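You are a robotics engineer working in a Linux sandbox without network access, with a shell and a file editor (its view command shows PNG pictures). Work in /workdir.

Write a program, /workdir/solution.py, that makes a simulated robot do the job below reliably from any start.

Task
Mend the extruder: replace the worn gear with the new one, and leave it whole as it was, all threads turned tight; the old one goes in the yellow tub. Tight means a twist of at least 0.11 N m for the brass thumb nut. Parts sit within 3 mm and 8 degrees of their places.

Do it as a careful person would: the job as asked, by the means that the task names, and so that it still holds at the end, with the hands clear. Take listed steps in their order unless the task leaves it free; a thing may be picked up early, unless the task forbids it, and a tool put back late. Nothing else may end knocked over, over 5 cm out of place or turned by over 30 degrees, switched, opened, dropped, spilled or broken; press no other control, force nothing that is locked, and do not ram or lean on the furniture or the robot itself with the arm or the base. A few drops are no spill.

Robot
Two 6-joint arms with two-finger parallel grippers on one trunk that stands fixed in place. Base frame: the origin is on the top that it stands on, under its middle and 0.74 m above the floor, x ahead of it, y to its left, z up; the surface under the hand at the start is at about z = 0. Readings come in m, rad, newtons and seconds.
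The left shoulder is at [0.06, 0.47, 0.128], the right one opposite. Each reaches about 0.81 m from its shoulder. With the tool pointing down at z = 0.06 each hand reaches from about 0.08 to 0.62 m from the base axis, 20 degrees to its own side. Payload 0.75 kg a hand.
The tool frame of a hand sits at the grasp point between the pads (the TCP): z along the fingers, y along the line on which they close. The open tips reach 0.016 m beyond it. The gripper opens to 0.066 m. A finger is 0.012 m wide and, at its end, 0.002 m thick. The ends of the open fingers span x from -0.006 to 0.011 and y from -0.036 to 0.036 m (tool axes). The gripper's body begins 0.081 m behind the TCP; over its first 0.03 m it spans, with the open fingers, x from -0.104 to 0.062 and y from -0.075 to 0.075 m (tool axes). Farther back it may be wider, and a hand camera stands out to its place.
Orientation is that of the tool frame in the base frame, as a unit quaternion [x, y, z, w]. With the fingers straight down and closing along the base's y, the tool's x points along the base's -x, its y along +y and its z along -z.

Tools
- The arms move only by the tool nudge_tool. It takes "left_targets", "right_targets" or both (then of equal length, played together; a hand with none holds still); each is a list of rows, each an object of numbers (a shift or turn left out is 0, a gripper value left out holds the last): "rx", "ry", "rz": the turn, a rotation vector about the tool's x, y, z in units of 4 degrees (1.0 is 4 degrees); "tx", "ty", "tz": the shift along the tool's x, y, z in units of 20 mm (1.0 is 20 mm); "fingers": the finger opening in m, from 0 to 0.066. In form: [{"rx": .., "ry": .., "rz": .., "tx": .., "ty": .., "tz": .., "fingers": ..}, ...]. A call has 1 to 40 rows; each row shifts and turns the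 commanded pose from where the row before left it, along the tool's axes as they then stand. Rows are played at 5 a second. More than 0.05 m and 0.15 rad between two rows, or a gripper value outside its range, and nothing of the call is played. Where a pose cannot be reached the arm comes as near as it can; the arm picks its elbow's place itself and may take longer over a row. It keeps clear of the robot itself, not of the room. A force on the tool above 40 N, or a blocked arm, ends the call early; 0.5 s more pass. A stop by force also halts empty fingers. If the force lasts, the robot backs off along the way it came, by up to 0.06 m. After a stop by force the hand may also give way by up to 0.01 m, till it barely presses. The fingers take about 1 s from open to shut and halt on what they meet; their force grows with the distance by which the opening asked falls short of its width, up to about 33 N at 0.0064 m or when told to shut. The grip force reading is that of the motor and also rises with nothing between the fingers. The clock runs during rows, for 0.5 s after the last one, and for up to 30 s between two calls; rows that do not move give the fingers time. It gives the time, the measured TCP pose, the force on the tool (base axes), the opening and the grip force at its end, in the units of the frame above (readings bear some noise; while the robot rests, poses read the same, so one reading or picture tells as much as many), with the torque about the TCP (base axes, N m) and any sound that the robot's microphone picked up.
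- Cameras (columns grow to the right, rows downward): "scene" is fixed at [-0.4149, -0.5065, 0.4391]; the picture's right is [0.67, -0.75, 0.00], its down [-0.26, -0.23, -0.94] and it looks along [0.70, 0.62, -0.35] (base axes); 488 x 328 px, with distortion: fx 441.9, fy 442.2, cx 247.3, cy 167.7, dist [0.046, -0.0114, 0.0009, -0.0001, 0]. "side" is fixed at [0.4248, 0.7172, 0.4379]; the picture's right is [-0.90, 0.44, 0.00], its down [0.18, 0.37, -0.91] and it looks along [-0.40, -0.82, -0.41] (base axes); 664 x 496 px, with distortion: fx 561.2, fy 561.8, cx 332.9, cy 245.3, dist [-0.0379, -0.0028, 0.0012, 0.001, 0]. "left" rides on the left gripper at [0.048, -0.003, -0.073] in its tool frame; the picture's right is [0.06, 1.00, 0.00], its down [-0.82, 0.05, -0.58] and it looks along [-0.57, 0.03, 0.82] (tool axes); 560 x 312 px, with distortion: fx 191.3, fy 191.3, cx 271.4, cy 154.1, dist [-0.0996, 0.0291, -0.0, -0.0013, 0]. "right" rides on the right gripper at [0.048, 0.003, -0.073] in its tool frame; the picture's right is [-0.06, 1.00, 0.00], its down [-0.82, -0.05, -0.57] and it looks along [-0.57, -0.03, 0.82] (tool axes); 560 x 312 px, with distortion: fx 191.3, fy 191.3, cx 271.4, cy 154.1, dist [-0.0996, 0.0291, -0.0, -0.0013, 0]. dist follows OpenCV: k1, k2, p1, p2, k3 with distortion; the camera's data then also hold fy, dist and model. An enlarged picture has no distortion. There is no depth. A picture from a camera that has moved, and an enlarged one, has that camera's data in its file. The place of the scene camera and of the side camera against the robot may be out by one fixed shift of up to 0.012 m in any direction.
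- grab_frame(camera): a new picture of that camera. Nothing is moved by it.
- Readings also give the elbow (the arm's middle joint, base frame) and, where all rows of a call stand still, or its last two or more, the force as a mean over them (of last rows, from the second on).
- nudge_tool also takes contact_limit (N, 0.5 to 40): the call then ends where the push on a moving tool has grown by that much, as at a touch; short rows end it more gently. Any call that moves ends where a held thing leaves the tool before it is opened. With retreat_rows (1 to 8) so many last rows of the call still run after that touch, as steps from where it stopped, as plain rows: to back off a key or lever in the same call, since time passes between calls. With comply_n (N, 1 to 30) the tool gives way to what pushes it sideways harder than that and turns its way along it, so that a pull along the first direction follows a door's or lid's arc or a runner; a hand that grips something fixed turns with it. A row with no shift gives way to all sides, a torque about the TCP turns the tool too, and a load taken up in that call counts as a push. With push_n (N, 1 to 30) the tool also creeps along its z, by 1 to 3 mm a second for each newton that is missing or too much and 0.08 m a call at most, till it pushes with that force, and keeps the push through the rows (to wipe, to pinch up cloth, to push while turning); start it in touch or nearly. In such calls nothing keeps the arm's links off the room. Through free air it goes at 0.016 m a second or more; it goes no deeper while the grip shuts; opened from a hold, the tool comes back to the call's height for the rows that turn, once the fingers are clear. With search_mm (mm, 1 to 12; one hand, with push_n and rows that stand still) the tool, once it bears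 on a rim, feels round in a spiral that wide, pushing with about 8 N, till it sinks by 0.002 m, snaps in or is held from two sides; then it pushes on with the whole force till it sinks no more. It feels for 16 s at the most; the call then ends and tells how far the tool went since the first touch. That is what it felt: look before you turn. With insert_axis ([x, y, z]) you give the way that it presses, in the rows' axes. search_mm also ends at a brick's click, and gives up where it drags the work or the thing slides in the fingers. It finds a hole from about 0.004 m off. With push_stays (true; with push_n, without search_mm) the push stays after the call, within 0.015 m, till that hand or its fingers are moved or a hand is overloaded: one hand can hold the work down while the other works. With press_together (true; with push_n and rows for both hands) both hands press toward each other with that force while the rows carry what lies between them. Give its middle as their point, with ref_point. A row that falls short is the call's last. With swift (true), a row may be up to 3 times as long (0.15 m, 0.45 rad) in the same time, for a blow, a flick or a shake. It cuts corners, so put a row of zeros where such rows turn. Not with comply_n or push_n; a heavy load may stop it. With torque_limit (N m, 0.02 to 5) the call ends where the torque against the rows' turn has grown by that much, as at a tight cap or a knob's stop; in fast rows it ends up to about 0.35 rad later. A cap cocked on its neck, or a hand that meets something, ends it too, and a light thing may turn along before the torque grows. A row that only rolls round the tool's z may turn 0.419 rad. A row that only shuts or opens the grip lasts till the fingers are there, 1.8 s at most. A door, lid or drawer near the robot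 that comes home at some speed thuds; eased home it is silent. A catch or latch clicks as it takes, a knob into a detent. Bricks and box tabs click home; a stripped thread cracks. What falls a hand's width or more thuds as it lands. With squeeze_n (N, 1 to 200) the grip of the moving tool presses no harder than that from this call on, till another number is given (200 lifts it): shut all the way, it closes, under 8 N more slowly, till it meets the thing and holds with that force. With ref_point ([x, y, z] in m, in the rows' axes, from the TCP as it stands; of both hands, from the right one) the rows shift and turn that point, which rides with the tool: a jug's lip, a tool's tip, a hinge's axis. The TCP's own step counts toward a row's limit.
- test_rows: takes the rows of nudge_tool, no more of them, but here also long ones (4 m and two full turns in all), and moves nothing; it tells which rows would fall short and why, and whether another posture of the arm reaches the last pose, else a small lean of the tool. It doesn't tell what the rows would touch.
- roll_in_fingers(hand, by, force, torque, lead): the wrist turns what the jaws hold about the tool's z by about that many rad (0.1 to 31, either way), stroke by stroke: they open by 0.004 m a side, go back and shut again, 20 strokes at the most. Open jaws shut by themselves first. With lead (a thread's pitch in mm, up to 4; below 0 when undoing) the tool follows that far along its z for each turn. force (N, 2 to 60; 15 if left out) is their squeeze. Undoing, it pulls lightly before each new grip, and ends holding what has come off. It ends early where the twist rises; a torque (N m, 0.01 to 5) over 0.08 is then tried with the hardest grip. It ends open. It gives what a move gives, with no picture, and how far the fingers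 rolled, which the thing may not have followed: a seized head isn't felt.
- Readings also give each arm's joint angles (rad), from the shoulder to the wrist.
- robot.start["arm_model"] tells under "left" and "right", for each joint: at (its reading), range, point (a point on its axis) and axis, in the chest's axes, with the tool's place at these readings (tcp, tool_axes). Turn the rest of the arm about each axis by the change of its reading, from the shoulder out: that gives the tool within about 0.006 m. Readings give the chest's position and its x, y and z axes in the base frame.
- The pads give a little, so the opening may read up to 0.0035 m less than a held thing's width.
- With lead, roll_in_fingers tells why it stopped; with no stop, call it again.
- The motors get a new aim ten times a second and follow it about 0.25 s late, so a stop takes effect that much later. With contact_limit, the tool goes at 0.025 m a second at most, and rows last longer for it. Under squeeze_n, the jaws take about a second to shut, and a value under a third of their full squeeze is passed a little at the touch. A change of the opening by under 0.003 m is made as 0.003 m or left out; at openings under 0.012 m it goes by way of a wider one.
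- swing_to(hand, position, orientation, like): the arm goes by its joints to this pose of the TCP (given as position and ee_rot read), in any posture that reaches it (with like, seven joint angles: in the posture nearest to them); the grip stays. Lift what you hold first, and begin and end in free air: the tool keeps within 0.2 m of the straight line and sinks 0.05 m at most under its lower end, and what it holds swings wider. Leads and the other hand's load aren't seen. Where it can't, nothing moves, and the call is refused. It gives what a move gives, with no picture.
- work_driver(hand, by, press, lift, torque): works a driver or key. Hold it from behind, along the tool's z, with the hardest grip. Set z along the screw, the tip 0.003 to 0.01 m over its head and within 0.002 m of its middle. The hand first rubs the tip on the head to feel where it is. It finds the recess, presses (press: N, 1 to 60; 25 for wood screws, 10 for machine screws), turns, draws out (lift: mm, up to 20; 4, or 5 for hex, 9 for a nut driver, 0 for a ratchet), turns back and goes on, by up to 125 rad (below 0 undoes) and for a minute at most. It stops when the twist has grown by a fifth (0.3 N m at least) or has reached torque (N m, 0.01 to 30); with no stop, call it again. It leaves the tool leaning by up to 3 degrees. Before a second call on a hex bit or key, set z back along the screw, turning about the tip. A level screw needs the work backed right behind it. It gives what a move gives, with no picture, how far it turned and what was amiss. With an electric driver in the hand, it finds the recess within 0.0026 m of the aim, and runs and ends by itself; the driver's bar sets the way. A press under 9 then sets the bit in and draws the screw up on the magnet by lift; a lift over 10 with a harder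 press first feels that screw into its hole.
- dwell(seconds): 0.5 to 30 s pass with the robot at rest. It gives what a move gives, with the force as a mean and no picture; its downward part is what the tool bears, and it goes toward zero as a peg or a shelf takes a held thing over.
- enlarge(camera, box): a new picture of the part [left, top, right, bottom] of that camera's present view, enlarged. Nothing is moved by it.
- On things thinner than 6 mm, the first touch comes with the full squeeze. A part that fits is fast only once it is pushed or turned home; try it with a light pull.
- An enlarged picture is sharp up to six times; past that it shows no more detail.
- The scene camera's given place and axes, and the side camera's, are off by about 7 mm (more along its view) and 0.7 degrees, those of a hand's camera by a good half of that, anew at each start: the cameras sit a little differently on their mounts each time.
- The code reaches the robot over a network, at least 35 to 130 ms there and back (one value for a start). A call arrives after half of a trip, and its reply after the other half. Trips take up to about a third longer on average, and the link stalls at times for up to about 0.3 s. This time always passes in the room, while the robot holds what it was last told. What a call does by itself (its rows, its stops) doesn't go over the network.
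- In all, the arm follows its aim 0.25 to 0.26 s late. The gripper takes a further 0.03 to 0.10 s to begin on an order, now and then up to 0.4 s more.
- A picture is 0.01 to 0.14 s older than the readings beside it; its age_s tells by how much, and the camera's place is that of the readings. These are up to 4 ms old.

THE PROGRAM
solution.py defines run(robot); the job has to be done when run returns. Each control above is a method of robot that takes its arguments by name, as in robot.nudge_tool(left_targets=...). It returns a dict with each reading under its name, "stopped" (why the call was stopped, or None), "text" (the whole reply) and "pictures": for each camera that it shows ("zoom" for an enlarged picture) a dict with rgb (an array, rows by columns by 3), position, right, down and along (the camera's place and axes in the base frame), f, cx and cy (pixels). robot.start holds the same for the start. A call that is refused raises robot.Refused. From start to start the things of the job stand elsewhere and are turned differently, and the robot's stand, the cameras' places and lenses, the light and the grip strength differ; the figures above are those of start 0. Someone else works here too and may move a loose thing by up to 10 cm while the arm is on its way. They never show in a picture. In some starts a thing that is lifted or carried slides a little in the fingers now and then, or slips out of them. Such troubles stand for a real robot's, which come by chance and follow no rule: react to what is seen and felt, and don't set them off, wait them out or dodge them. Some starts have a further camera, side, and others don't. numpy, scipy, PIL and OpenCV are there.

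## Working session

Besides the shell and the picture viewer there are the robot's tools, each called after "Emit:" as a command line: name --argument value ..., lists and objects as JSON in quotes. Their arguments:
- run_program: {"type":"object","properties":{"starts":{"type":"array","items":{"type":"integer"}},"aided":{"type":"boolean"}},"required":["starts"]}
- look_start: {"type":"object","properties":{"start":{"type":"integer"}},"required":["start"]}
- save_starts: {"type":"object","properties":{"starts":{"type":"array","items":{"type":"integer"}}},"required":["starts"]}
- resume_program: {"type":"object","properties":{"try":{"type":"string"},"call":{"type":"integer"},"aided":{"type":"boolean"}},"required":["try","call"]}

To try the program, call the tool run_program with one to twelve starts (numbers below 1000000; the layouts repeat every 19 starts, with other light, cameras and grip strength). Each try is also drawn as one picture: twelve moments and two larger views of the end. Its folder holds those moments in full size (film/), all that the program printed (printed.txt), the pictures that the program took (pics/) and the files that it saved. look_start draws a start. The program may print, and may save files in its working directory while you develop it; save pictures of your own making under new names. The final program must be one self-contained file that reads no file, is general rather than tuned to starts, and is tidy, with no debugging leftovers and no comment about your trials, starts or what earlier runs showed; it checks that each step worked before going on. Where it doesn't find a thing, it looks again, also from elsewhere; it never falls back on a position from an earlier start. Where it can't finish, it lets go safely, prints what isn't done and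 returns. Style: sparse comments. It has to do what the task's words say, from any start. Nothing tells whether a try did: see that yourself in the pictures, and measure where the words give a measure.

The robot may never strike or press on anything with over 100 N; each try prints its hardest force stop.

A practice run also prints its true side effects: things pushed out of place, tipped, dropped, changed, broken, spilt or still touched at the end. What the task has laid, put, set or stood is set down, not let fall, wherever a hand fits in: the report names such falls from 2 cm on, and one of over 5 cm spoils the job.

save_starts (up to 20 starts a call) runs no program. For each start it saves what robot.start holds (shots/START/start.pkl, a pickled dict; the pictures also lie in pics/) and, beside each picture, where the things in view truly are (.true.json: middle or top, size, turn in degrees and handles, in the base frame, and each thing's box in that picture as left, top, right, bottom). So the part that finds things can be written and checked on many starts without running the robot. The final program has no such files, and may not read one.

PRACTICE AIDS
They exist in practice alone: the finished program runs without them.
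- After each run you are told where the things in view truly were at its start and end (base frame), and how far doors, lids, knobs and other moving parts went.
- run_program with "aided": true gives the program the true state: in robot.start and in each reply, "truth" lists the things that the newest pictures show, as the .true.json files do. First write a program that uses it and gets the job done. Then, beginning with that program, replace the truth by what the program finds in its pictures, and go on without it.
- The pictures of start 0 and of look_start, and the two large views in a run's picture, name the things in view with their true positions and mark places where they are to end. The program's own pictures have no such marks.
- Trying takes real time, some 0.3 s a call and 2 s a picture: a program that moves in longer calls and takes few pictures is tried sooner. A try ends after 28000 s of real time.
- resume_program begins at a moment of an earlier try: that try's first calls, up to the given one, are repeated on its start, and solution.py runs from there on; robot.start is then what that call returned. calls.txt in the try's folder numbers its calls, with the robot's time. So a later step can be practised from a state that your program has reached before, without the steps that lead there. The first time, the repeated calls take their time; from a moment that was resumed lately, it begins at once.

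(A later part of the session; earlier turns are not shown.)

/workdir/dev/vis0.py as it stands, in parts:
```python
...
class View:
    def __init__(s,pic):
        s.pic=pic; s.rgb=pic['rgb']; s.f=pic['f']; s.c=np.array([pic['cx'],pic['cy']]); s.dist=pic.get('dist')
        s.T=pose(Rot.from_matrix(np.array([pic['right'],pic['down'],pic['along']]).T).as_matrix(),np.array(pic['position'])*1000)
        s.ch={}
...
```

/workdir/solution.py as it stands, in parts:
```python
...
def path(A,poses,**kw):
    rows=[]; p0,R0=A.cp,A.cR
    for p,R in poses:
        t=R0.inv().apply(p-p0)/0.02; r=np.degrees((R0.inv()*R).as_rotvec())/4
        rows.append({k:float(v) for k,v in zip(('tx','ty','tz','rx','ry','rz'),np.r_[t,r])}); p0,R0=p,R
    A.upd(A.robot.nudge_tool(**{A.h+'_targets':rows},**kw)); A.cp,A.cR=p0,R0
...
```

View /workdir/pics/m.png

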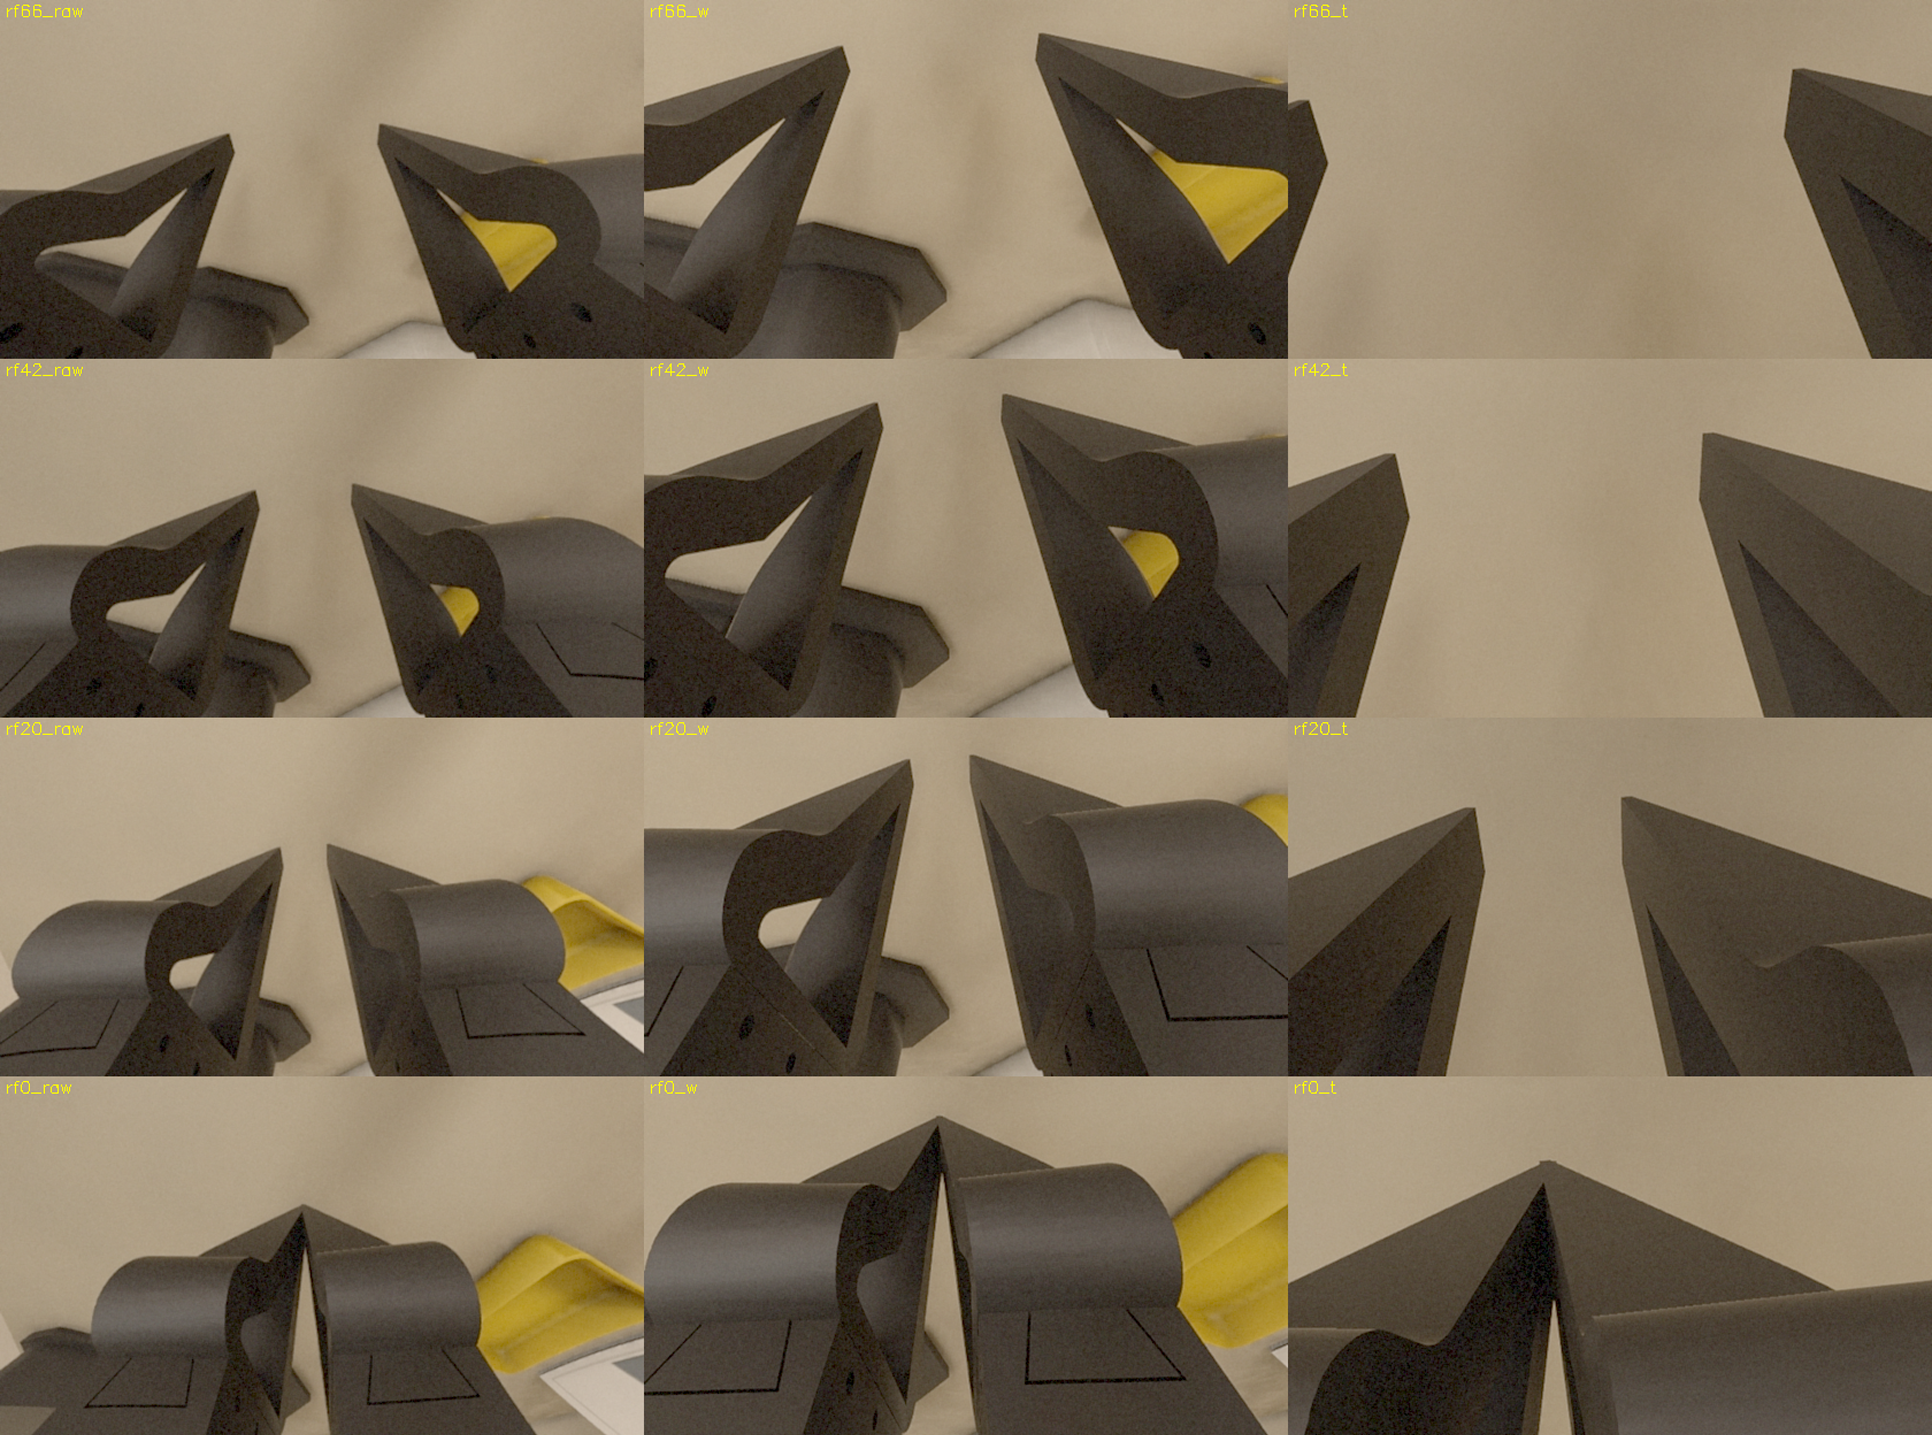

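```bash
cd /workdir; mkdir -p src; cat > src/a_geom.py <<'EOF'
"""Replaces the extruder's worn gear. Lengths are in mm, poses are 4 x 4 matrices."""
import cv2
import numpy as np
from scipy.spatial.transform import Rotation

UP = np.array([0.0, 0.0, 1.0])


class Trouble(Exception):
    """A step could not be done."""


# ---------------------------------------------------------------- geometry

def pose(rot=np.eye(3), at=(0, 0, 0)):
    t = np.eye(4)
    t[:3, :3], t[:3, 3] = rot, at
    return t


def shift(x=0.0, y=0.0, z=0.0):
    return pose(at=(x, y, z))


def turn(degrees, axis=UP):
    return pose(Rotation.from_rotvec(np.radians(degrees) * np.asarray(axis, float)).as_matrix())


def inv(t):
    return pose(t[:3, :3].T, -t[:3, :3].T @ t[:3, 3])


def apply(t, points):
    return np.asarray(points, float) @ t[:3, :3].T + t[:3, 3]


def from_vec(v):
    return pose(cv2.Rodrigues(np.array(v[3:], float))[0], v[:3])


def to_vec(t):
    return np.r_[t[:3, 3], Rotation.from_matrix(t[:3, :3]).as_rotvec()]


def unit(v):
    v = np.asarray(v, float)
    return v / (np.linalg.norm(v, axis=-1, keepdims=True) + 1e-12)


def wrap(degrees, period=360.0):
    return (degrees + period / 2) % period - period / 2


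def yaw_of(t):
    return np.degrees(np.arctan2(-t[0, 1], t[1, 1]))


def tilt_of(t):
    return np.degrees(np.arccos(np.clip(t[2, 2], -1, 1)))


FLIP = turn(180, (0, 1, 0))


def downward(at, yaw):
    """The tool pointing down, its camera looking towards the heading yaw."""
    return shift(*at) @ turn(yaw) @ FLIP


EOF
cat > src/b_vision.py <<'EOF'
# ---------------------------------------------------------------- edge fitting

# Colour weights under which the inner side of an edge is the brighter one.
GREEN, BLUE, RED, BRASS = (-1, 1, 0), (-1.5, 0, 1.5), (1.2, -1.2, 0), (0.7, 0, -0.7)
DARK, LIGHT = (-0.25, -0.25, -0.25), (0.25, 0.25, 0.25)


class View:
    """One picture and its lens."""

    def __init__(self, picture):
        self.rgb = picture["rgb"]
        self.smooth = cv2.GaussianBlur(self.rgb.astype(np.float32), (0, 0), 0.7)
        self.f = picture["f"]
        self.centre = np.array([picture["cx"], picture["cy"]])
        self.dist = picture.get("dist")
        axes = np.array([picture["right"], picture["down"], picture["along"]]).T
        self.pose = pose(Rotation.from_matrix(axes).as_matrix(), 1000 * np.array(picture["position"]))

    def project(self, points):
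        x = points[..., :2] / np.maximum(points[..., 2:], 1e-3)
        if self.dist is not None:
            k1, k2, p1, p2 = self.dist[:4]
            a, b = x[..., :1], x[..., 1:]
            r2 = np.minimum(a * a + b * b, 4)
            x = x * (1 + k1 * r2 + k2 * r2 * r2) + np.concatenate(
                [2 * p1 * a * b + p2 * (r2 + 2 * a * a), p1 * (r2 + 2 * b * b) + 2 * p2 * a * b], -1)
        return np.clip(x * self.f + self.centre, -2e4, 2e4)

    def inside(self, pixels, margin=3):
        size = np.array(self.rgb.shape[1::-1])
        return ((pixels >= margin) & (pixels < size - 1 - margin)).all(-1)

    def sample(self, pixels):
        m = pixels.astype(np.float32)
        return cv2.remap(self.smooth, m[..., 0], m[..., 1], cv2.INTER_LINEAR, borderMode=cv2.BORDER_REPLICATE)


def edge(points, outward, tangents, colour, facing=0):
    """Rows of point, tangent, outward direction, colour weights and facing.

    Facing 1 or -1 keeps a point only while its outward side is turned to or from the camera."""
    n = len(points)
    return np.c_[points, np.broadcast_to(tangents, (n, 3)), np.broadcast_to(outward, (n, 3)),
                 np.broadcast_to(colour, (n, 3)), np.full(n, facing)]


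def line(a, b, outward, colour, count, facing=0):
    a, b = np.array(a, float), np.array(b, float)
    return edge(a + np.outer((np.arange(count) + 0.5) / count, b - a), outward, unit(b - a), colour, facing)


def rectangle(centre, half, colour, counts, cut=0.0, facing=0):
    (x, y, z), (w, h) = centre, half
    sides = []
    for s in (1, -1):
        sides.append(line((x - w + cut, y + s * h, z), (x + w - cut, y + s * h, z), (0, s, 0), colour, counts[0], facing))
        sides.append(line((x + s * w, y - h + cut, z), (x + s * w, y + h - cut, z), (s, 0, 0), colour, counts[1], facing))
    return np.vstack(sides)


def ring(centre, radius, colour, count, facing=0):
    a = (np.arange(count) + 0.5) * 2 * np.pi / count
    out = np.c_[np.cos(a), np.sin(a), 0 * a]
    return edge(np.array(centre) + radius * out, out, np.cross(UP, out), colour, facing)


def block(centre, half, bottom, colour, counts, cut):
    """The outline of a block: its top edges, and its bottom edges where a side shows."""
    return np.vstack([rectangle(centre, half, colour, counts, cut, -1),
                      rectangle((*centre[:2], bottom), half, colour, counts, cut, 1)])


def negative(colour):
    return tuple(-c for c in colour)


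def moved(edges, t):
    out = edges.copy()
    out[:, :3] = apply(t, edges[:, :3])
    out[:, 3:6], out[:, 6:9] = edges[:, 3:6] @ t[:3, :3].T, edges[:, 6:9] @ t[:3, :3].T
    return out


def behind(points, eye, boxes):
    """Which points the boxes (pose, low corner, high corner) hide from the eye."""
    hidden = np.zeros(len(points), bool)
    for t, low, high in boxes:
        p = apply(inv(t), points)
        d = apply(inv(t), eye) - p
        d[np.abs(d) < 1e-9] = 1e-9
        a, b = (np.array(low) - p) / d, (np.array(high) - p) / d
        near, far = np.minimum(a, b).max(1), np.maximum(a, b).min(1)
        hidden |= (far > np.maximum(near, 0.003)) & (near < 1)
    return hidden


def visible(view, t, edges, boxes=(), mask=None):
    points, eye = edges[:, :3], inv(t)[:3, 3]
    seen = apply(t, points)
    pixels = view.project(seen)
    ok = view.inside(pixels) & (seen[:, 2] > 5) & ~behind(points, eye, boxes)
    ok &= edges[:, 12] * ((eye - points) * edges[:, 6:9]).sum(1) >= 0
    if mask is not None:
        u, v = pixels[ok].round().astype(int).T
        ok[ok] = mask[v, u] == 0
    return ok


def find_edges(view, t, edges, reach):
    """Searches across each edge point; gives the normals, the places found and their weights."""
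    points = edges[:, :3]
    pixels = view.project(apply(t, points))
    along = unit(view.project(apply(t, points + 0.1 * edges[:, 3:6])) - pixels)
    normal = along[:, ::-1] * (-1, 1)
    outward = view.project(apply(t, points + 0.1 * edges[:, 6:9])) - pixels
    normal *= np.where((normal * outward).sum(1) < 0, -1, 1)[:, None]
    steps = np.arange(-reach - 2, reach + 2.01, 0.5)
    across = pixels[:, None] + steps[None, :, None] * normal[:, None]
    colours = sum(view.sample(across + a * along[:, None]) for a in (-1.5, 0, 1.5)) / 3
    profile = (colours * edges[:, None, 9:12]).sum(2) / (colours.max(2).mean(1, keepdims=True) + 20)
    drop, steps = profile[:, :-4] - profile[:, 4:], steps[2:-2]
    peaks = np.where((drop[:, 1:-1] >= drop[:, :-2]) & (drop[:, 1:-1] >= drop[:, 2:]), drop[:, 1:-1], 0)
    i = 1 + (peaks * np.exp(-0.5 * (steps[1:-1] / reach) ** 2)).argmax(1)
    rows = np.arange(len(i))
    a, b, c = drop[rows, i - 1], drop[rows, i], drop[rows, i + 1]
    offset = steps[i] + 0.5 * np.clip(0.5 * (a - c) / np.minimum(a - 2 * b + c, -1e-6), -1, 1)
    strength = peaks[rows, i - 1]
    return normal, pixels + normal * offset[:, None], np.clip(strength / 0.12, 0, 1) * (strength > 0.03)


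def pixel_jacobian(view, t, points, normal):
    base = view.project(apply(t, points))
    slope = np.stack([((view.project(apply(t, points + 0.01 * e)) - base) * normal).sum(1) / 0.01
                      for e in np.eye(3)], 1)
    return base, np.c_[slope, np.cross(points, slope)]


class Fit:
    """Fits a model's pose in the camera to (view, edges, mask) sets that share that camera.

    The prior gives the spread of the guess, in mm and degrees about the model's origin."""

    def __init__(self, sets, guess, reaches, prior, boxes=()):
        t = guess
        stiffness = np.diag(1 / np.r_[prior[:3], np.radians(prior[3:])] ** 2)
        self.pose, self.share, self.count = guess, 0.0, 0
        for reach in reaches:
            found = []
            for view, edges, mask in sets:
                edges = edges[visible(view, t, edges, boxes, mask)]
                if len(edges):
                    found.append((view, edges, *find_edges(view, t, edges, reach)))
            if not found:
                return
            for step in range(4):
                scale = max(0.7, reach / 2 * 0.7 ** step)
                matrix = stiffness * scale ** 2
                vector = -matrix @ to_vec(inv(guess) @ t)
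                good = []
                for view, edges, normal, target, weight in found:
                    pixels, jacobian = pixel_jacobian(view, t, edges[:, :3], normal)
                    miss = ((target - pixels) * normal).sum(1)
                    w = weight / (1 + (miss / scale) ** 2) ** 2
                    matrix += jacobian.T @ (jacobian * w[:, None])
                    vector += jacobian.T @ (w * miss)
                    good.append((weight > 0) & (np.abs(miss) < 1.5))
                t = t @ from_vec(np.linalg.solve(matrix, vector))
        self.pose, self.found, self.good = t, found, np.concatenate(good)
        self.share, self.count = self.good.mean(), self.good.sum()


EOF
cat > dev/util.py <<'EOF'
import pickle,glob,os,sys
for _f in sorted(glob.glob('/workdir/src/*.py')):
    if os.path.basename(_f)[0] in os.environ.get('PARTS','abcdefghijklmnopqrstuvw'): exec(compile(open(_f).read(),_f,'exec'))
np.set_printoptions(precision=2,suppress=True,linewidth=200)
def load(f):
    p=pickle.load(open(f,'rb')); v=View(p); v.extra=p.get('extra'); return v
def grid(ims,cols):
    ims=list(ims)
    while len(ims)%cols: ims.append(ims[0]*0)
    return np.vstack([np.hstack(ims[i:i+cols]) for i in range(0,len(ims),cols)])
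def bgr(v,s=1,g=0.75):
    im=cv2.resize(v.rgb[...,::-1],None,fx=s,fy=s,interpolation=cv2.INTER_CUBIC); return (255*(im/255.)**g).astype(np.uint8)
def dots(im,us,s,col,r=18):
    for u in us: cv2.circle(im,tuple(((u+.5)*s*16-8).astype(int)),r,col,-1,cv2.LINE_AA,4)
    return im
def draw(v,t,E,s=1.5,boxes=(),mask=None,im=None,txt=None):
    im=bgr(v,s) if im is None else im
    E=E[visible(v,t,E,boxes,mask)]
    if len(E):
        n,tg,w=find_edges(v,t,E,3); u=v.project(apply(t,E[:,:3])); g=(w>0)&(np.abs(((tg-u)*n).sum(1))<1.5)
        dots(im,u[g],s,(255,255,0)); dots(im,u[~g],s,(0,0,255))
    if txt: cv2.putText(im,txt,(4,14),0,0.5,(0,255,255))
    return im
def ortho(v,T,z,half,res=0.1,c=(0,0),st=None):
    n=int(round(2*half/res)); x=-half+np.arange(n)*res; X,Y=np.meshgrid(x+c[0],-x+c[1]); m=v.project(apply(T,np.stack([X,Y,X*0+z],-1))).astype(np.float32)
    im=cv2.remap(v.rgb[...,::-1],m[...,0],m[...,1],cv2.INTER_CUBIC); im=(255*(im/255.)**0.65).astype(np.uint8)
    st=st or (5 if half>12 else 2)
    for g in range(-100,101,st):
        for ax in (0,1):
            i=int(round((g-c[0]+half)/res)) if ax==0 else int(round((half-g+c[1])/res))
            if 0<=i<len(x):
                sl=(slice(None,None,4),i) if ax==0 else (i,slice(None,None,4)); im[sl]=(255,255,0)
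                cv2.putText(im,str(g),(i+1,10) if ax==0 else (0,i-2),0,0.35,(0,255,255))
    return im
def bundle(groups,Ts,model,par,free,boxes=(),rngs=(8,6,4,3,3),prior=None,T0=None,quiet=False,pprior=0.3):
    """groups[i]: list of (view,arg,mask) sharing pose Ts[i]; model(par,arg)->edges"""
    par=dict(par); nv=len(groups); nf=len(free); T0=list(Ts) if T0 is None else T0; Ts=list(Ts)
    for rng in rngs:
        M=[]
        for i,g in enumerate(groups):
            for v,arg,mask in g:
                E=model(par,arg); ok=visible(v,Ts[i],E,boxes(arg) if callable(boxes) else boxes,mask)
                if ok.any(): M.append((i,v,arg,ok,*find_edges(v,Ts[i],E[ok],rng)))
        for it in range(4):
            H=np.eye(6*nv+nf)*1e-6; b=np.zeros(6*nv+nf); sc=max(rng/1.5*0.75**it,0.6); st=[]; cache={}
            for i,v,arg,ok,n,tg,w in M:
                key=repr(arg)
                if key not in cache: cache[key]=[model(par,arg)]+[model({**par,k:par[k]+1e-3},arg) for k in free]
                Es=cache[key]; u,Jm=pixel_jacobian(v,Ts[i],Es[0][ok,:3],n); r=((tg-u)*n).sum(1)
                Jm=np.c_[tuple([Jm]+[((v.project(apply(Ts[i],e[ok,:3]))-u)*n).sum(1)/1e-3 for e in Es[1:]])]
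                ww=w/(1+(r/sc)**2)**2; ix=np.r_[6*i+np.arange(6),6*nv+np.arange(nf)].astype(int)
                H[np.ix_(ix,ix)]+=Jm.T@(Jm*ww[:,None]); b[ix]+=Jm.T@(ww*r)
                good=(w>0)&(np.abs(r)<1.5); st.append((good.mean(),np.sqrt(np.mean(r[good]**2)) if good.any() else 9))
            if prior is not None:
                K=1/np.r_[prior[:3],np.radians(prior[3:])]**2
                for i in range(nv):
                    ix=6*i+np.arange(6); H[ix,ix]+=K; b[ix]-=K*to_vec(inv(T0[i])@Ts[i])
            ix=6*nv+np.arange(nf); H[ix,ix]+=pprior
            d=np.linalg.solve(H,b); Ts=[T@from_vec(d[6*i:6*i+6]) for i,T in enumerate(Ts)]
            for j,k in enumerate(free): par[k]+=d[6*nv+j]
    if not quiet:
        sd=np.sqrt(np.diag(np.linalg.inv(H))[6*nv:])*0.4
        print(', '.join('%s=%.2f(%.2f)'%(k,par[k],s) for k,s in zip(free,sd))); st=np.array(st); print('share mean %.2f min %.2f rms %.2f'%(st[:,0].mean(),st[:,0].min(),st[:,1].mean()))
    return Ts,par
EOF
cat > dev/t4.py <<'EOF'
exec(open('dev/util.py').read())
pics,Ts=pickle.load(open('dev/t2.pkl','rb')); V=[View(p) for p in pics]
def model(p,arg):
    e=[block((0,0,p['h']),(p['sx'],p['sy']),0,BLUE,(30,24),4), block((0,0,97.7),(p['a'],p['a']),92.3,GREEN,(16,16),4)]
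    for s in (1,-1):
        e+=[ring((p['d']*s,p['d']*s,p['nz']),p['nr'],BRASS,40,-1), ring((p['d']*s,-p['d']*s,p['hz']),p['hr'],negative(GREEN),12),
            block((s*p['cx'],0,p['cz']),(p['cw'],p['ch']),10,RED,(4,12),1.5), ring((s*p['scx'],0,p['scz']),p['scr'],negative(RED),12)]
    for y,k in ((0,'l0'),(1,'l1'),(-1,'l1'),(2,'l2'),(-2,'l2'),(3,'l3'),(-3,'l3')):
        e.append(rectangle((0,y*p['pitch'],98),(p[k],p['sw']),negative(GREEN),(6,1),1.0))
    return np.vstack(e)
I=np.eye(4)
BOX=[(I,(-21,-21,10),(21,21,97.5)),(I,(5,5,101),(26,26,110.2)),(I,(-26,-26,101),(-5,-5,110.2)),(I,(12,-37,50),(26,10,58))]
par=dict(sx=65,sy=50,h=9.5,a=21,nr=9.7,nz=110.6,hr=2.2,hz=97.5,d=15.5,cx=26.3,cz=28,cw=5,ch=14,scx=26.3,scz=29,scr=2.7,l0=17,l1=16,l2=11,l3=9,sw=1.3,pitch=5)
Ts,par=bundle([[(v,None,None)] for v in V],Ts,model,par,[k for k in par if k not in('pitch',)],BOX)
cv2.imwrite('pics/m.png',grid([draw(v,T,model(par,0),1.1,BOX) for v,T in list(zip(V,Ts))[:9]],3))
pickle.dump((pics,Ts,par),open('dev/t4.pkl','wb'))
EOF
python3 dev/t4.py
```

```text
sx=65.30(0.06), sy=50.27(0.04), h=9.87(0.17), a=20.87(0.01), nr=9.71(0.01), nz=110.36(0.05), hr=2.23(0.73), hz=97.04(0.73), d=15.41(0.01), cx=26.56(0.02), cz=28.95(0.20), cw=4.54(0.02), ch=13.94(0.03), scx=27.19(0.03), scz=29.77(0.23), scr=1.94(0.02), l0=16.82(0.02), l1=15.81(0.02), l2=10.80(0.02), l3=8.81(0.02), sw=1.43(0.00)
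share mean 0.96 min 0.90 rms 0.39
```

View /workdir/pics/m.png

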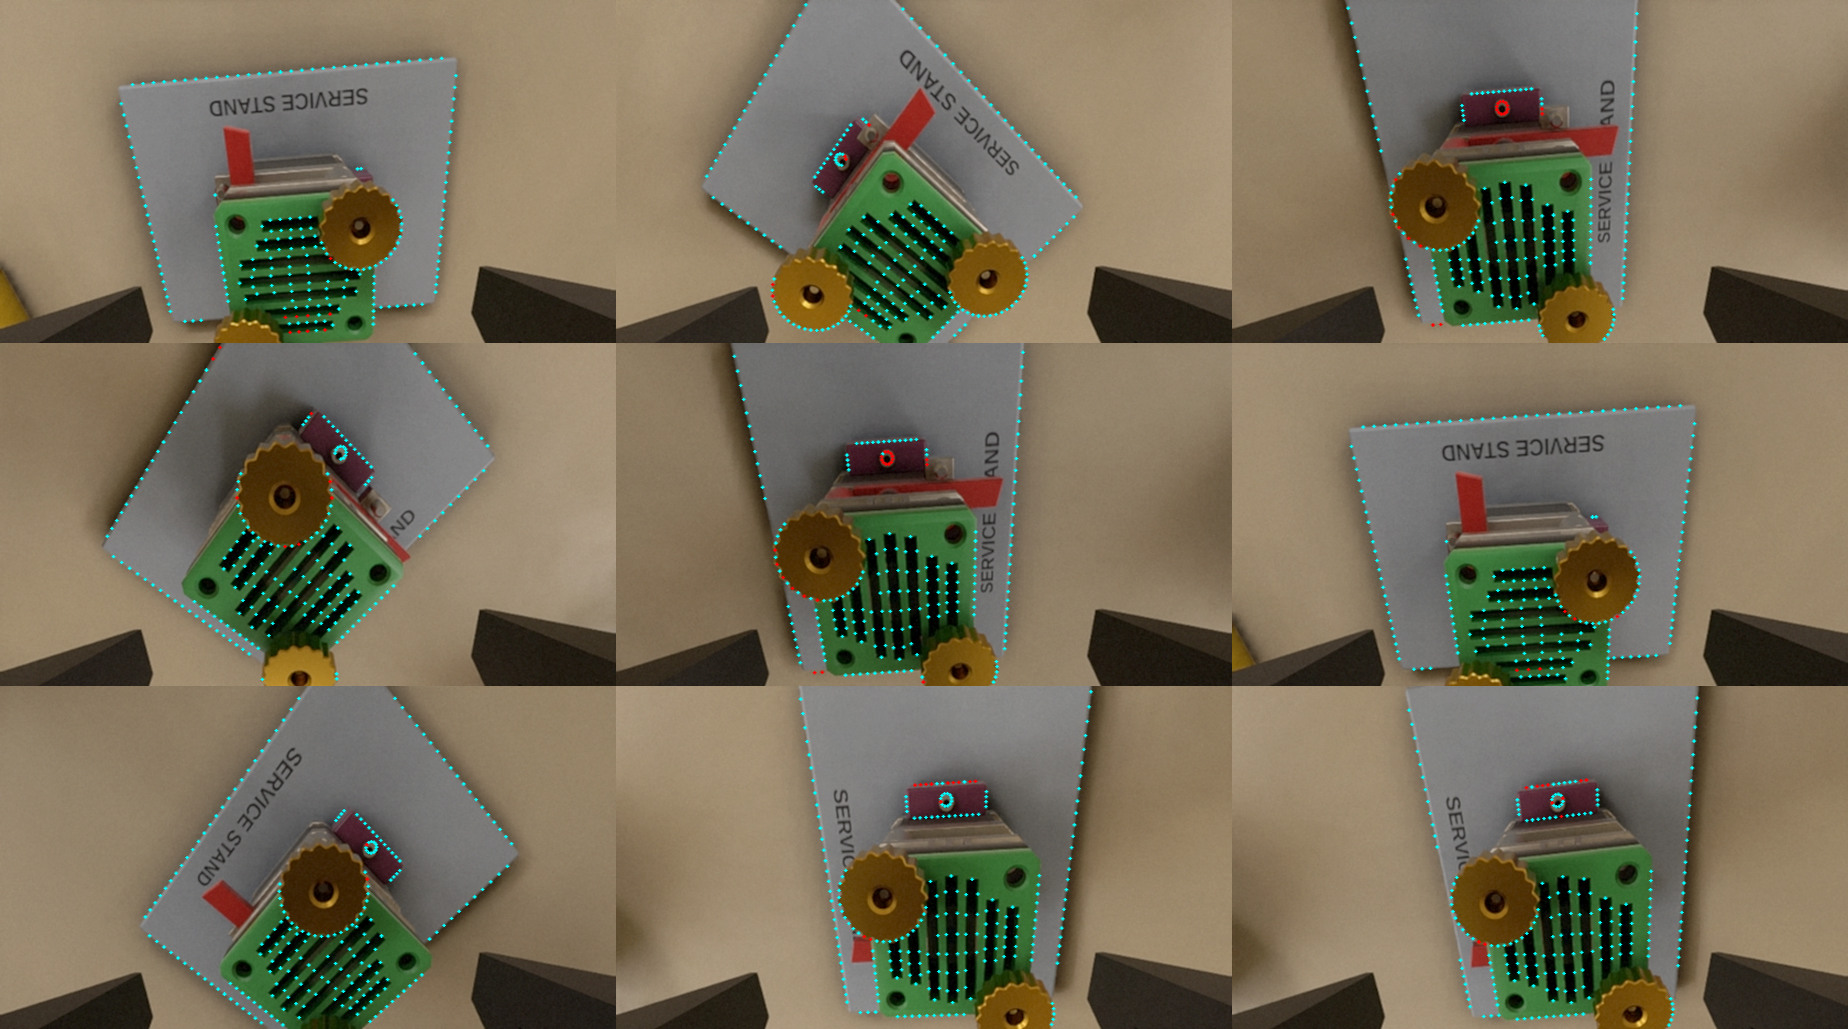

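```bash
cd /workdir; ls; ls src dev runs; cat src/a_geom.py src/b_vision.py
```

```text
dev
pics
runs
shots
solution.py
src
start0
dev:
an1.py
an2.py
an3.py
ba.py
base0.py
kin0.py
mont.py
t1.pkl
t1.py
t2.pkl
t2.py
t3.py
t4.pkl
t4.py
util.py
vis0.py

runs:
002_start0
003_start0
004_start0
005_start4
005_start7
006_start4
006_start9
007_start4
007_start9
008_start4
008_start9

src:
a_geom.py
b_vision.py
"""Replaces the extruder's worn gear. Lengths are in mm, poses are 4 x 4 matrices."""
import cv2
import numpy as np
from scipy.spatial.transform import Rotation

UP = np.array([0.0, 0.0, 1.0])


class Trouble(Exception):
    """A step could not be done."""


# ---------------------------------------------------------------- geometry

def pose(rot=np.eye(3), at=(0, 0, 0)):
    t = np.eye(4)
    t[:3, :3], t[:3, 3] = rot, at
    return t


def shift(x=0.0, y=0.0, z=0.0):
    return pose(at=(x, y, z))


def turn(degrees, axis=UP):
    return pose(Rotation.from_rotvec(np.radians(degrees) * np.asarray(axis, float)).as_matrix())


def inv(t):
    return pose(t[:3, :3].T, -t[:3, :3].T @ t[:3, 3])


def apply(t, points):
    return np.asarray(points, float) @ t[:3, :3].T + t[:3, 3]


def from_vec(v):
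    return pose(cv2.Rodrigues(np.array(v[3:], float))[0], v[:3])


def to_vec(t):
    return np.r_[t[:3, 3], Rotation.from_matrix(t[:3, :3]).as_rotvec()]


def unit(v):
    v = np.asarray(v, float)
    return v / (np.linalg.norm(v, axis=-1, keepdims=True) + 1e-12)


def wrap(degrees, period=360.0):
    return (degrees + period / 2) % period - period / 2


def yaw_of(t):
    return np.degrees(np.arctan2(-t[0, 1], t[1, 1]))


def tilt_of(t):
    return np.degrees(np.arccos(np.clip(t[2, 2], -1, 1)))


FLIP = turn(180, (0, 1, 0))


def downward(at, yaw):
    """The tool pointing down, its camera looking towards the heading yaw."""
    return shift(*at) @ turn(yaw) @ FLIP


# ---------------------------------------------------------------- edge fitting

# Colour weights under which the inner side of an edge is the brighter one.
GREEN, BLUE, RED, BRASS = (-1, 1, 0), (-1.5, 0, 1.5), (1.2, -1.2, 0), (0.7, 0, -0.7)
DARK, LIGHT = (-0.25, -0.25, -0.25), (0.25, 0.25, 0.25)


class View:
    """One picture and its lens."""

    def __init__(self, picture):
        self.rgb = picture["rgb"]
        self.smooth = cv2.GaussianBlur(self.rgb.astype(np.float32), (0, 0), 0.7)
        self.f = picture["f"]
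        self.centre = np.array([picture["cx"], picture["cy"]])
        self.dist = picture.get("dist")
        axes = np.array([picture["right"], picture["down"], picture["along"]]).T
        self.pose = pose(Rotation.from_matrix(axes).as_matrix(), 1000 * np.array(picture["position"]))

    def project(self, points):
        x = points[..., :2] / np.maximum(points[..., 2:], 1e-3)
        if self.dist is not None:
            k1, k2, p1, p2 = self.dist[:4]
            a, b = x[..., :1], x[..., 1:]
            r2 = np.minimum(a * a + b * b, 4)
            x = x * (1 + k1 * r2 + k2 * r2 * r2) + np.concatenate(
                [2 * p1 * a * b + p2 * (r2 + 2 * a * a), p1 * (r2 + 2 * b * b) + 2 * p2 * a * b], -1)
        return np.clip(x * self.f + self.centre, -2e4, 2e4)

    def inside(self, pixels, margin=3):
        size = np.array(self.rgb.shape[1::-1])
        return ((pixels >= margin) & (pixels < size - 1 - margin)).all(-1)

    def sample(self, pixels):
        m = pixels.astype(np.float32)
        return cv2.remap(self.smooth, m[..., 0], m[..., 1], cv2.INTER_LINEAR, borderMode=cv2.BORDER_REPLICATE)


def edge(points, outward, tangents, colour, facing=0):
    """Rows of point, tangent, outward direction, colour weights and facing.

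    Facing 1 or -1 keeps a point only while its outward side is turned to or from the camera."""
    n = len(points)
    return np.c_[points, np.broadcast_to(tangents, (n, 3)), np.broadcast_to(outward, (n, 3)),
                 np.broadcast_to(colour, (n, 3)), np.full(n, facing)]


def line(a, b, outward, colour, count, facing=0):
    a, b = np.array(a, float), np.array(b, float)
    return edge(a + np.outer((np.arange(count) + 0.5) / count, b - a), outward, unit(b - a), colour, facing)


def rectangle(centre, half, colour, counts, cut=0.0, facing=0):
    (x, y, z), (w, h) = centre, half
    sides = []
    for s in (1, -1):
        sides.append(line((x - w + cut, y + s * h, z), (x + w - cut, y + s * h, z), (0, s, 0), colour, counts[0], facing))
        sides.append(line((x + s * w, y - h + cut, z), (x + s * w, y + h - cut, z), (s, 0, 0), colour, counts[1], facing))
    return np.vstack(sides)


def ring(centre, radius, colour, count, facing=0):
    a = (np.arange(count) + 0.5) * 2 * np.pi / count
    out = np.c_[np.cos(a), np.sin(a), 0 * a]
    return edge(np.array(centre) + radius * out, out, np.cross(UP, out), colour, facing)


def block(centre, half, bottom, colour, counts, cut):
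    """The outline of a block: its top edges, and its bottom edges where a side shows."""
    return np.vstack([rectangle(centre, half, colour, counts, cut, -1),
                      rectangle((*centre[:2], bottom), half, colour, counts, cut, 1)])


def negative(colour):
    return tuple(-c for c in colour)


def moved(edges, t):
    out = edges.copy()
    out[:, :3] = apply(t, edges[:, :3])
    out[:, 3:6], out[:, 6:9] = edges[:, 3:6] @ t[:3, :3].T, edges[:, 6:9] @ t[:3, :3].T
    return out


def behind(points, eye, boxes):
    """Which points the boxes (pose, low corner, high corner) hide from the eye."""
    hidden = np.zeros(len(points), bool)
    for t, low, high in boxes:
        p = apply(inv(t), points)
        d = apply(inv(t), eye) - p
        d[np.abs(d) < 1e-9] = 1e-9
        a, b = (np.array(low) - p) / d, (np.array(high) - p) / d
        near, far = np.minimum(a, b).max(1), np.maximum(a, b).min(1)
        hidden |= (far > np.maximum(near, 0.003)) & (near < 1)
    return hidden


def visible(view, t, edges, boxes=(), mask=None):
    points, eye = edges[:, :3], inv(t)[:3, 3]
    seen = apply(t, points)
    pixels = view.project(seen)
    ok = view.inside(pixels) & (seen[:, 2] > 5) & ~behind(points, eye, boxes)
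    ok &= edges[:, 12] * ((eye - points) * edges[:, 6:9]).sum(1) >= 0
    if mask is not None:
        u, v = pixels[ok].round().astype(int).T
        ok[ok] = mask[v, u] == 0
    return ok


def find_edges(view, t, edges, reach):
    """Searches across each edge point; gives the normals, the places found and their weights."""
    points = edges[:, :3]
    pixels = view.project(apply(t, points))
    along = unit(view.project(apply(t, points + 0.1 * edges[:, 3:6])) - pixels)
    normal = along[:, ::-1] * (-1, 1)
    outward = view.project(apply(t, points + 0.1 * edges[:, 6:9])) - pixels
    normal *= np.where((normal * outward).sum(1) < 0, -1, 1)[:, None]
    steps = np.arange(-reach - 2, reach + 2.01, 0.5)
    across = pixels[:, None] + steps[None, :, None] * normal[:, None]
    colours = sum(view.sample(across + a * along[:, None]) for a in (-1.5, 0, 1.5)) / 3
    profile = (colours * edges[:, None, 9:12]).sum(2) / (colours.max(2).mean(1, keepdims=True) + 20)
    drop, steps = profile[:, :-4] - profile[:, 4:], steps[2:-2]
    peaks = np.where((drop[:, 1:-1] >= drop[:, :-2]) & (drop[:, 1:-1] >= drop[:, 2:]), drop[:, 1:-1], 0)
    i = 1 + (peaks * np.exp(-0.5 * (steps[1:-1] / reach) ** 2)).argmax(1)
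    rows = np.arange(len(i))
    a, b, c = drop[rows, i - 1], drop[rows, i], drop[rows, i + 1]
    offset = steps[i] + 0.5 * np.clip(0.5 * (a - c) / np.minimum(a - 2 * b + c, -1e-6), -1, 1)
    strength = peaks[rows, i - 1]
    return normal, pixels + normal * offset[:, None], np.clip(strength / 0.12, 0, 1) * (strength > 0.03)


def pixel_jacobian(view, t, points, normal):
    base = view.project(apply(t, points))
    slope = np.stack([((view.project(apply(t, points + 0.01 * e)) - base) * normal).sum(1) / 0.01
                      for e in np.eye(3)], 1)
    return base, np.c_[slope, np.cross(points, slope)]


class Fit:
    """Fits a model's pose in the camera to (view, edges, mask) sets that share that camera.

    The prior gives the spread of the guess, in mm and degrees about the model's origin."""

    def __init__(self, sets, guess, reaches, prior, boxes=()):
        t = guess
        stiffness = np.diag(1 / np.r_[prior[:3], np.radians(prior[3:])] ** 2)
        self.pose, self.share, self.count = guess, 0.0, 0
        for reach in reaches:
            found = []
            for view, edges, mask in sets:
                edges = edges[visible(view, t, edges, boxes, mask)]
                if len(edges):
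                    found.append((view, edges, *find_edges(view, t, edges, reach)))
            if not found:
                return
            for step in range(4):
                scale = max(0.7, reach / 2 * 0.7 ** step)
                matrix = stiffness * scale ** 2
                vector = -matrix @ to_vec(inv(guess) @ t)
                good = []
                for view, edges, normal, target, weight in found:
                    pixels, jacobian = pixel_jacobian(view, t, edges[:, :3], normal)
                    miss = ((target - pixels) * normal).sum(1)
                    w = weight / (1 + (miss / scale) ** 2) ** 2
                    matrix += jacobian.T @ (jacobian * w[:, None])
                    vector += jacobian.T @ (w * miss)
                    good.append((weight > 0) & (np.abs(miss) < 1.5))
                t = t @ from_vec(np.linalg.solve(matrix, vector))
        self.pose, self.found, self.good = t, found, np.concatenate(good)
        self.share, self.count = self.good.mean(), self.good.sum()
```

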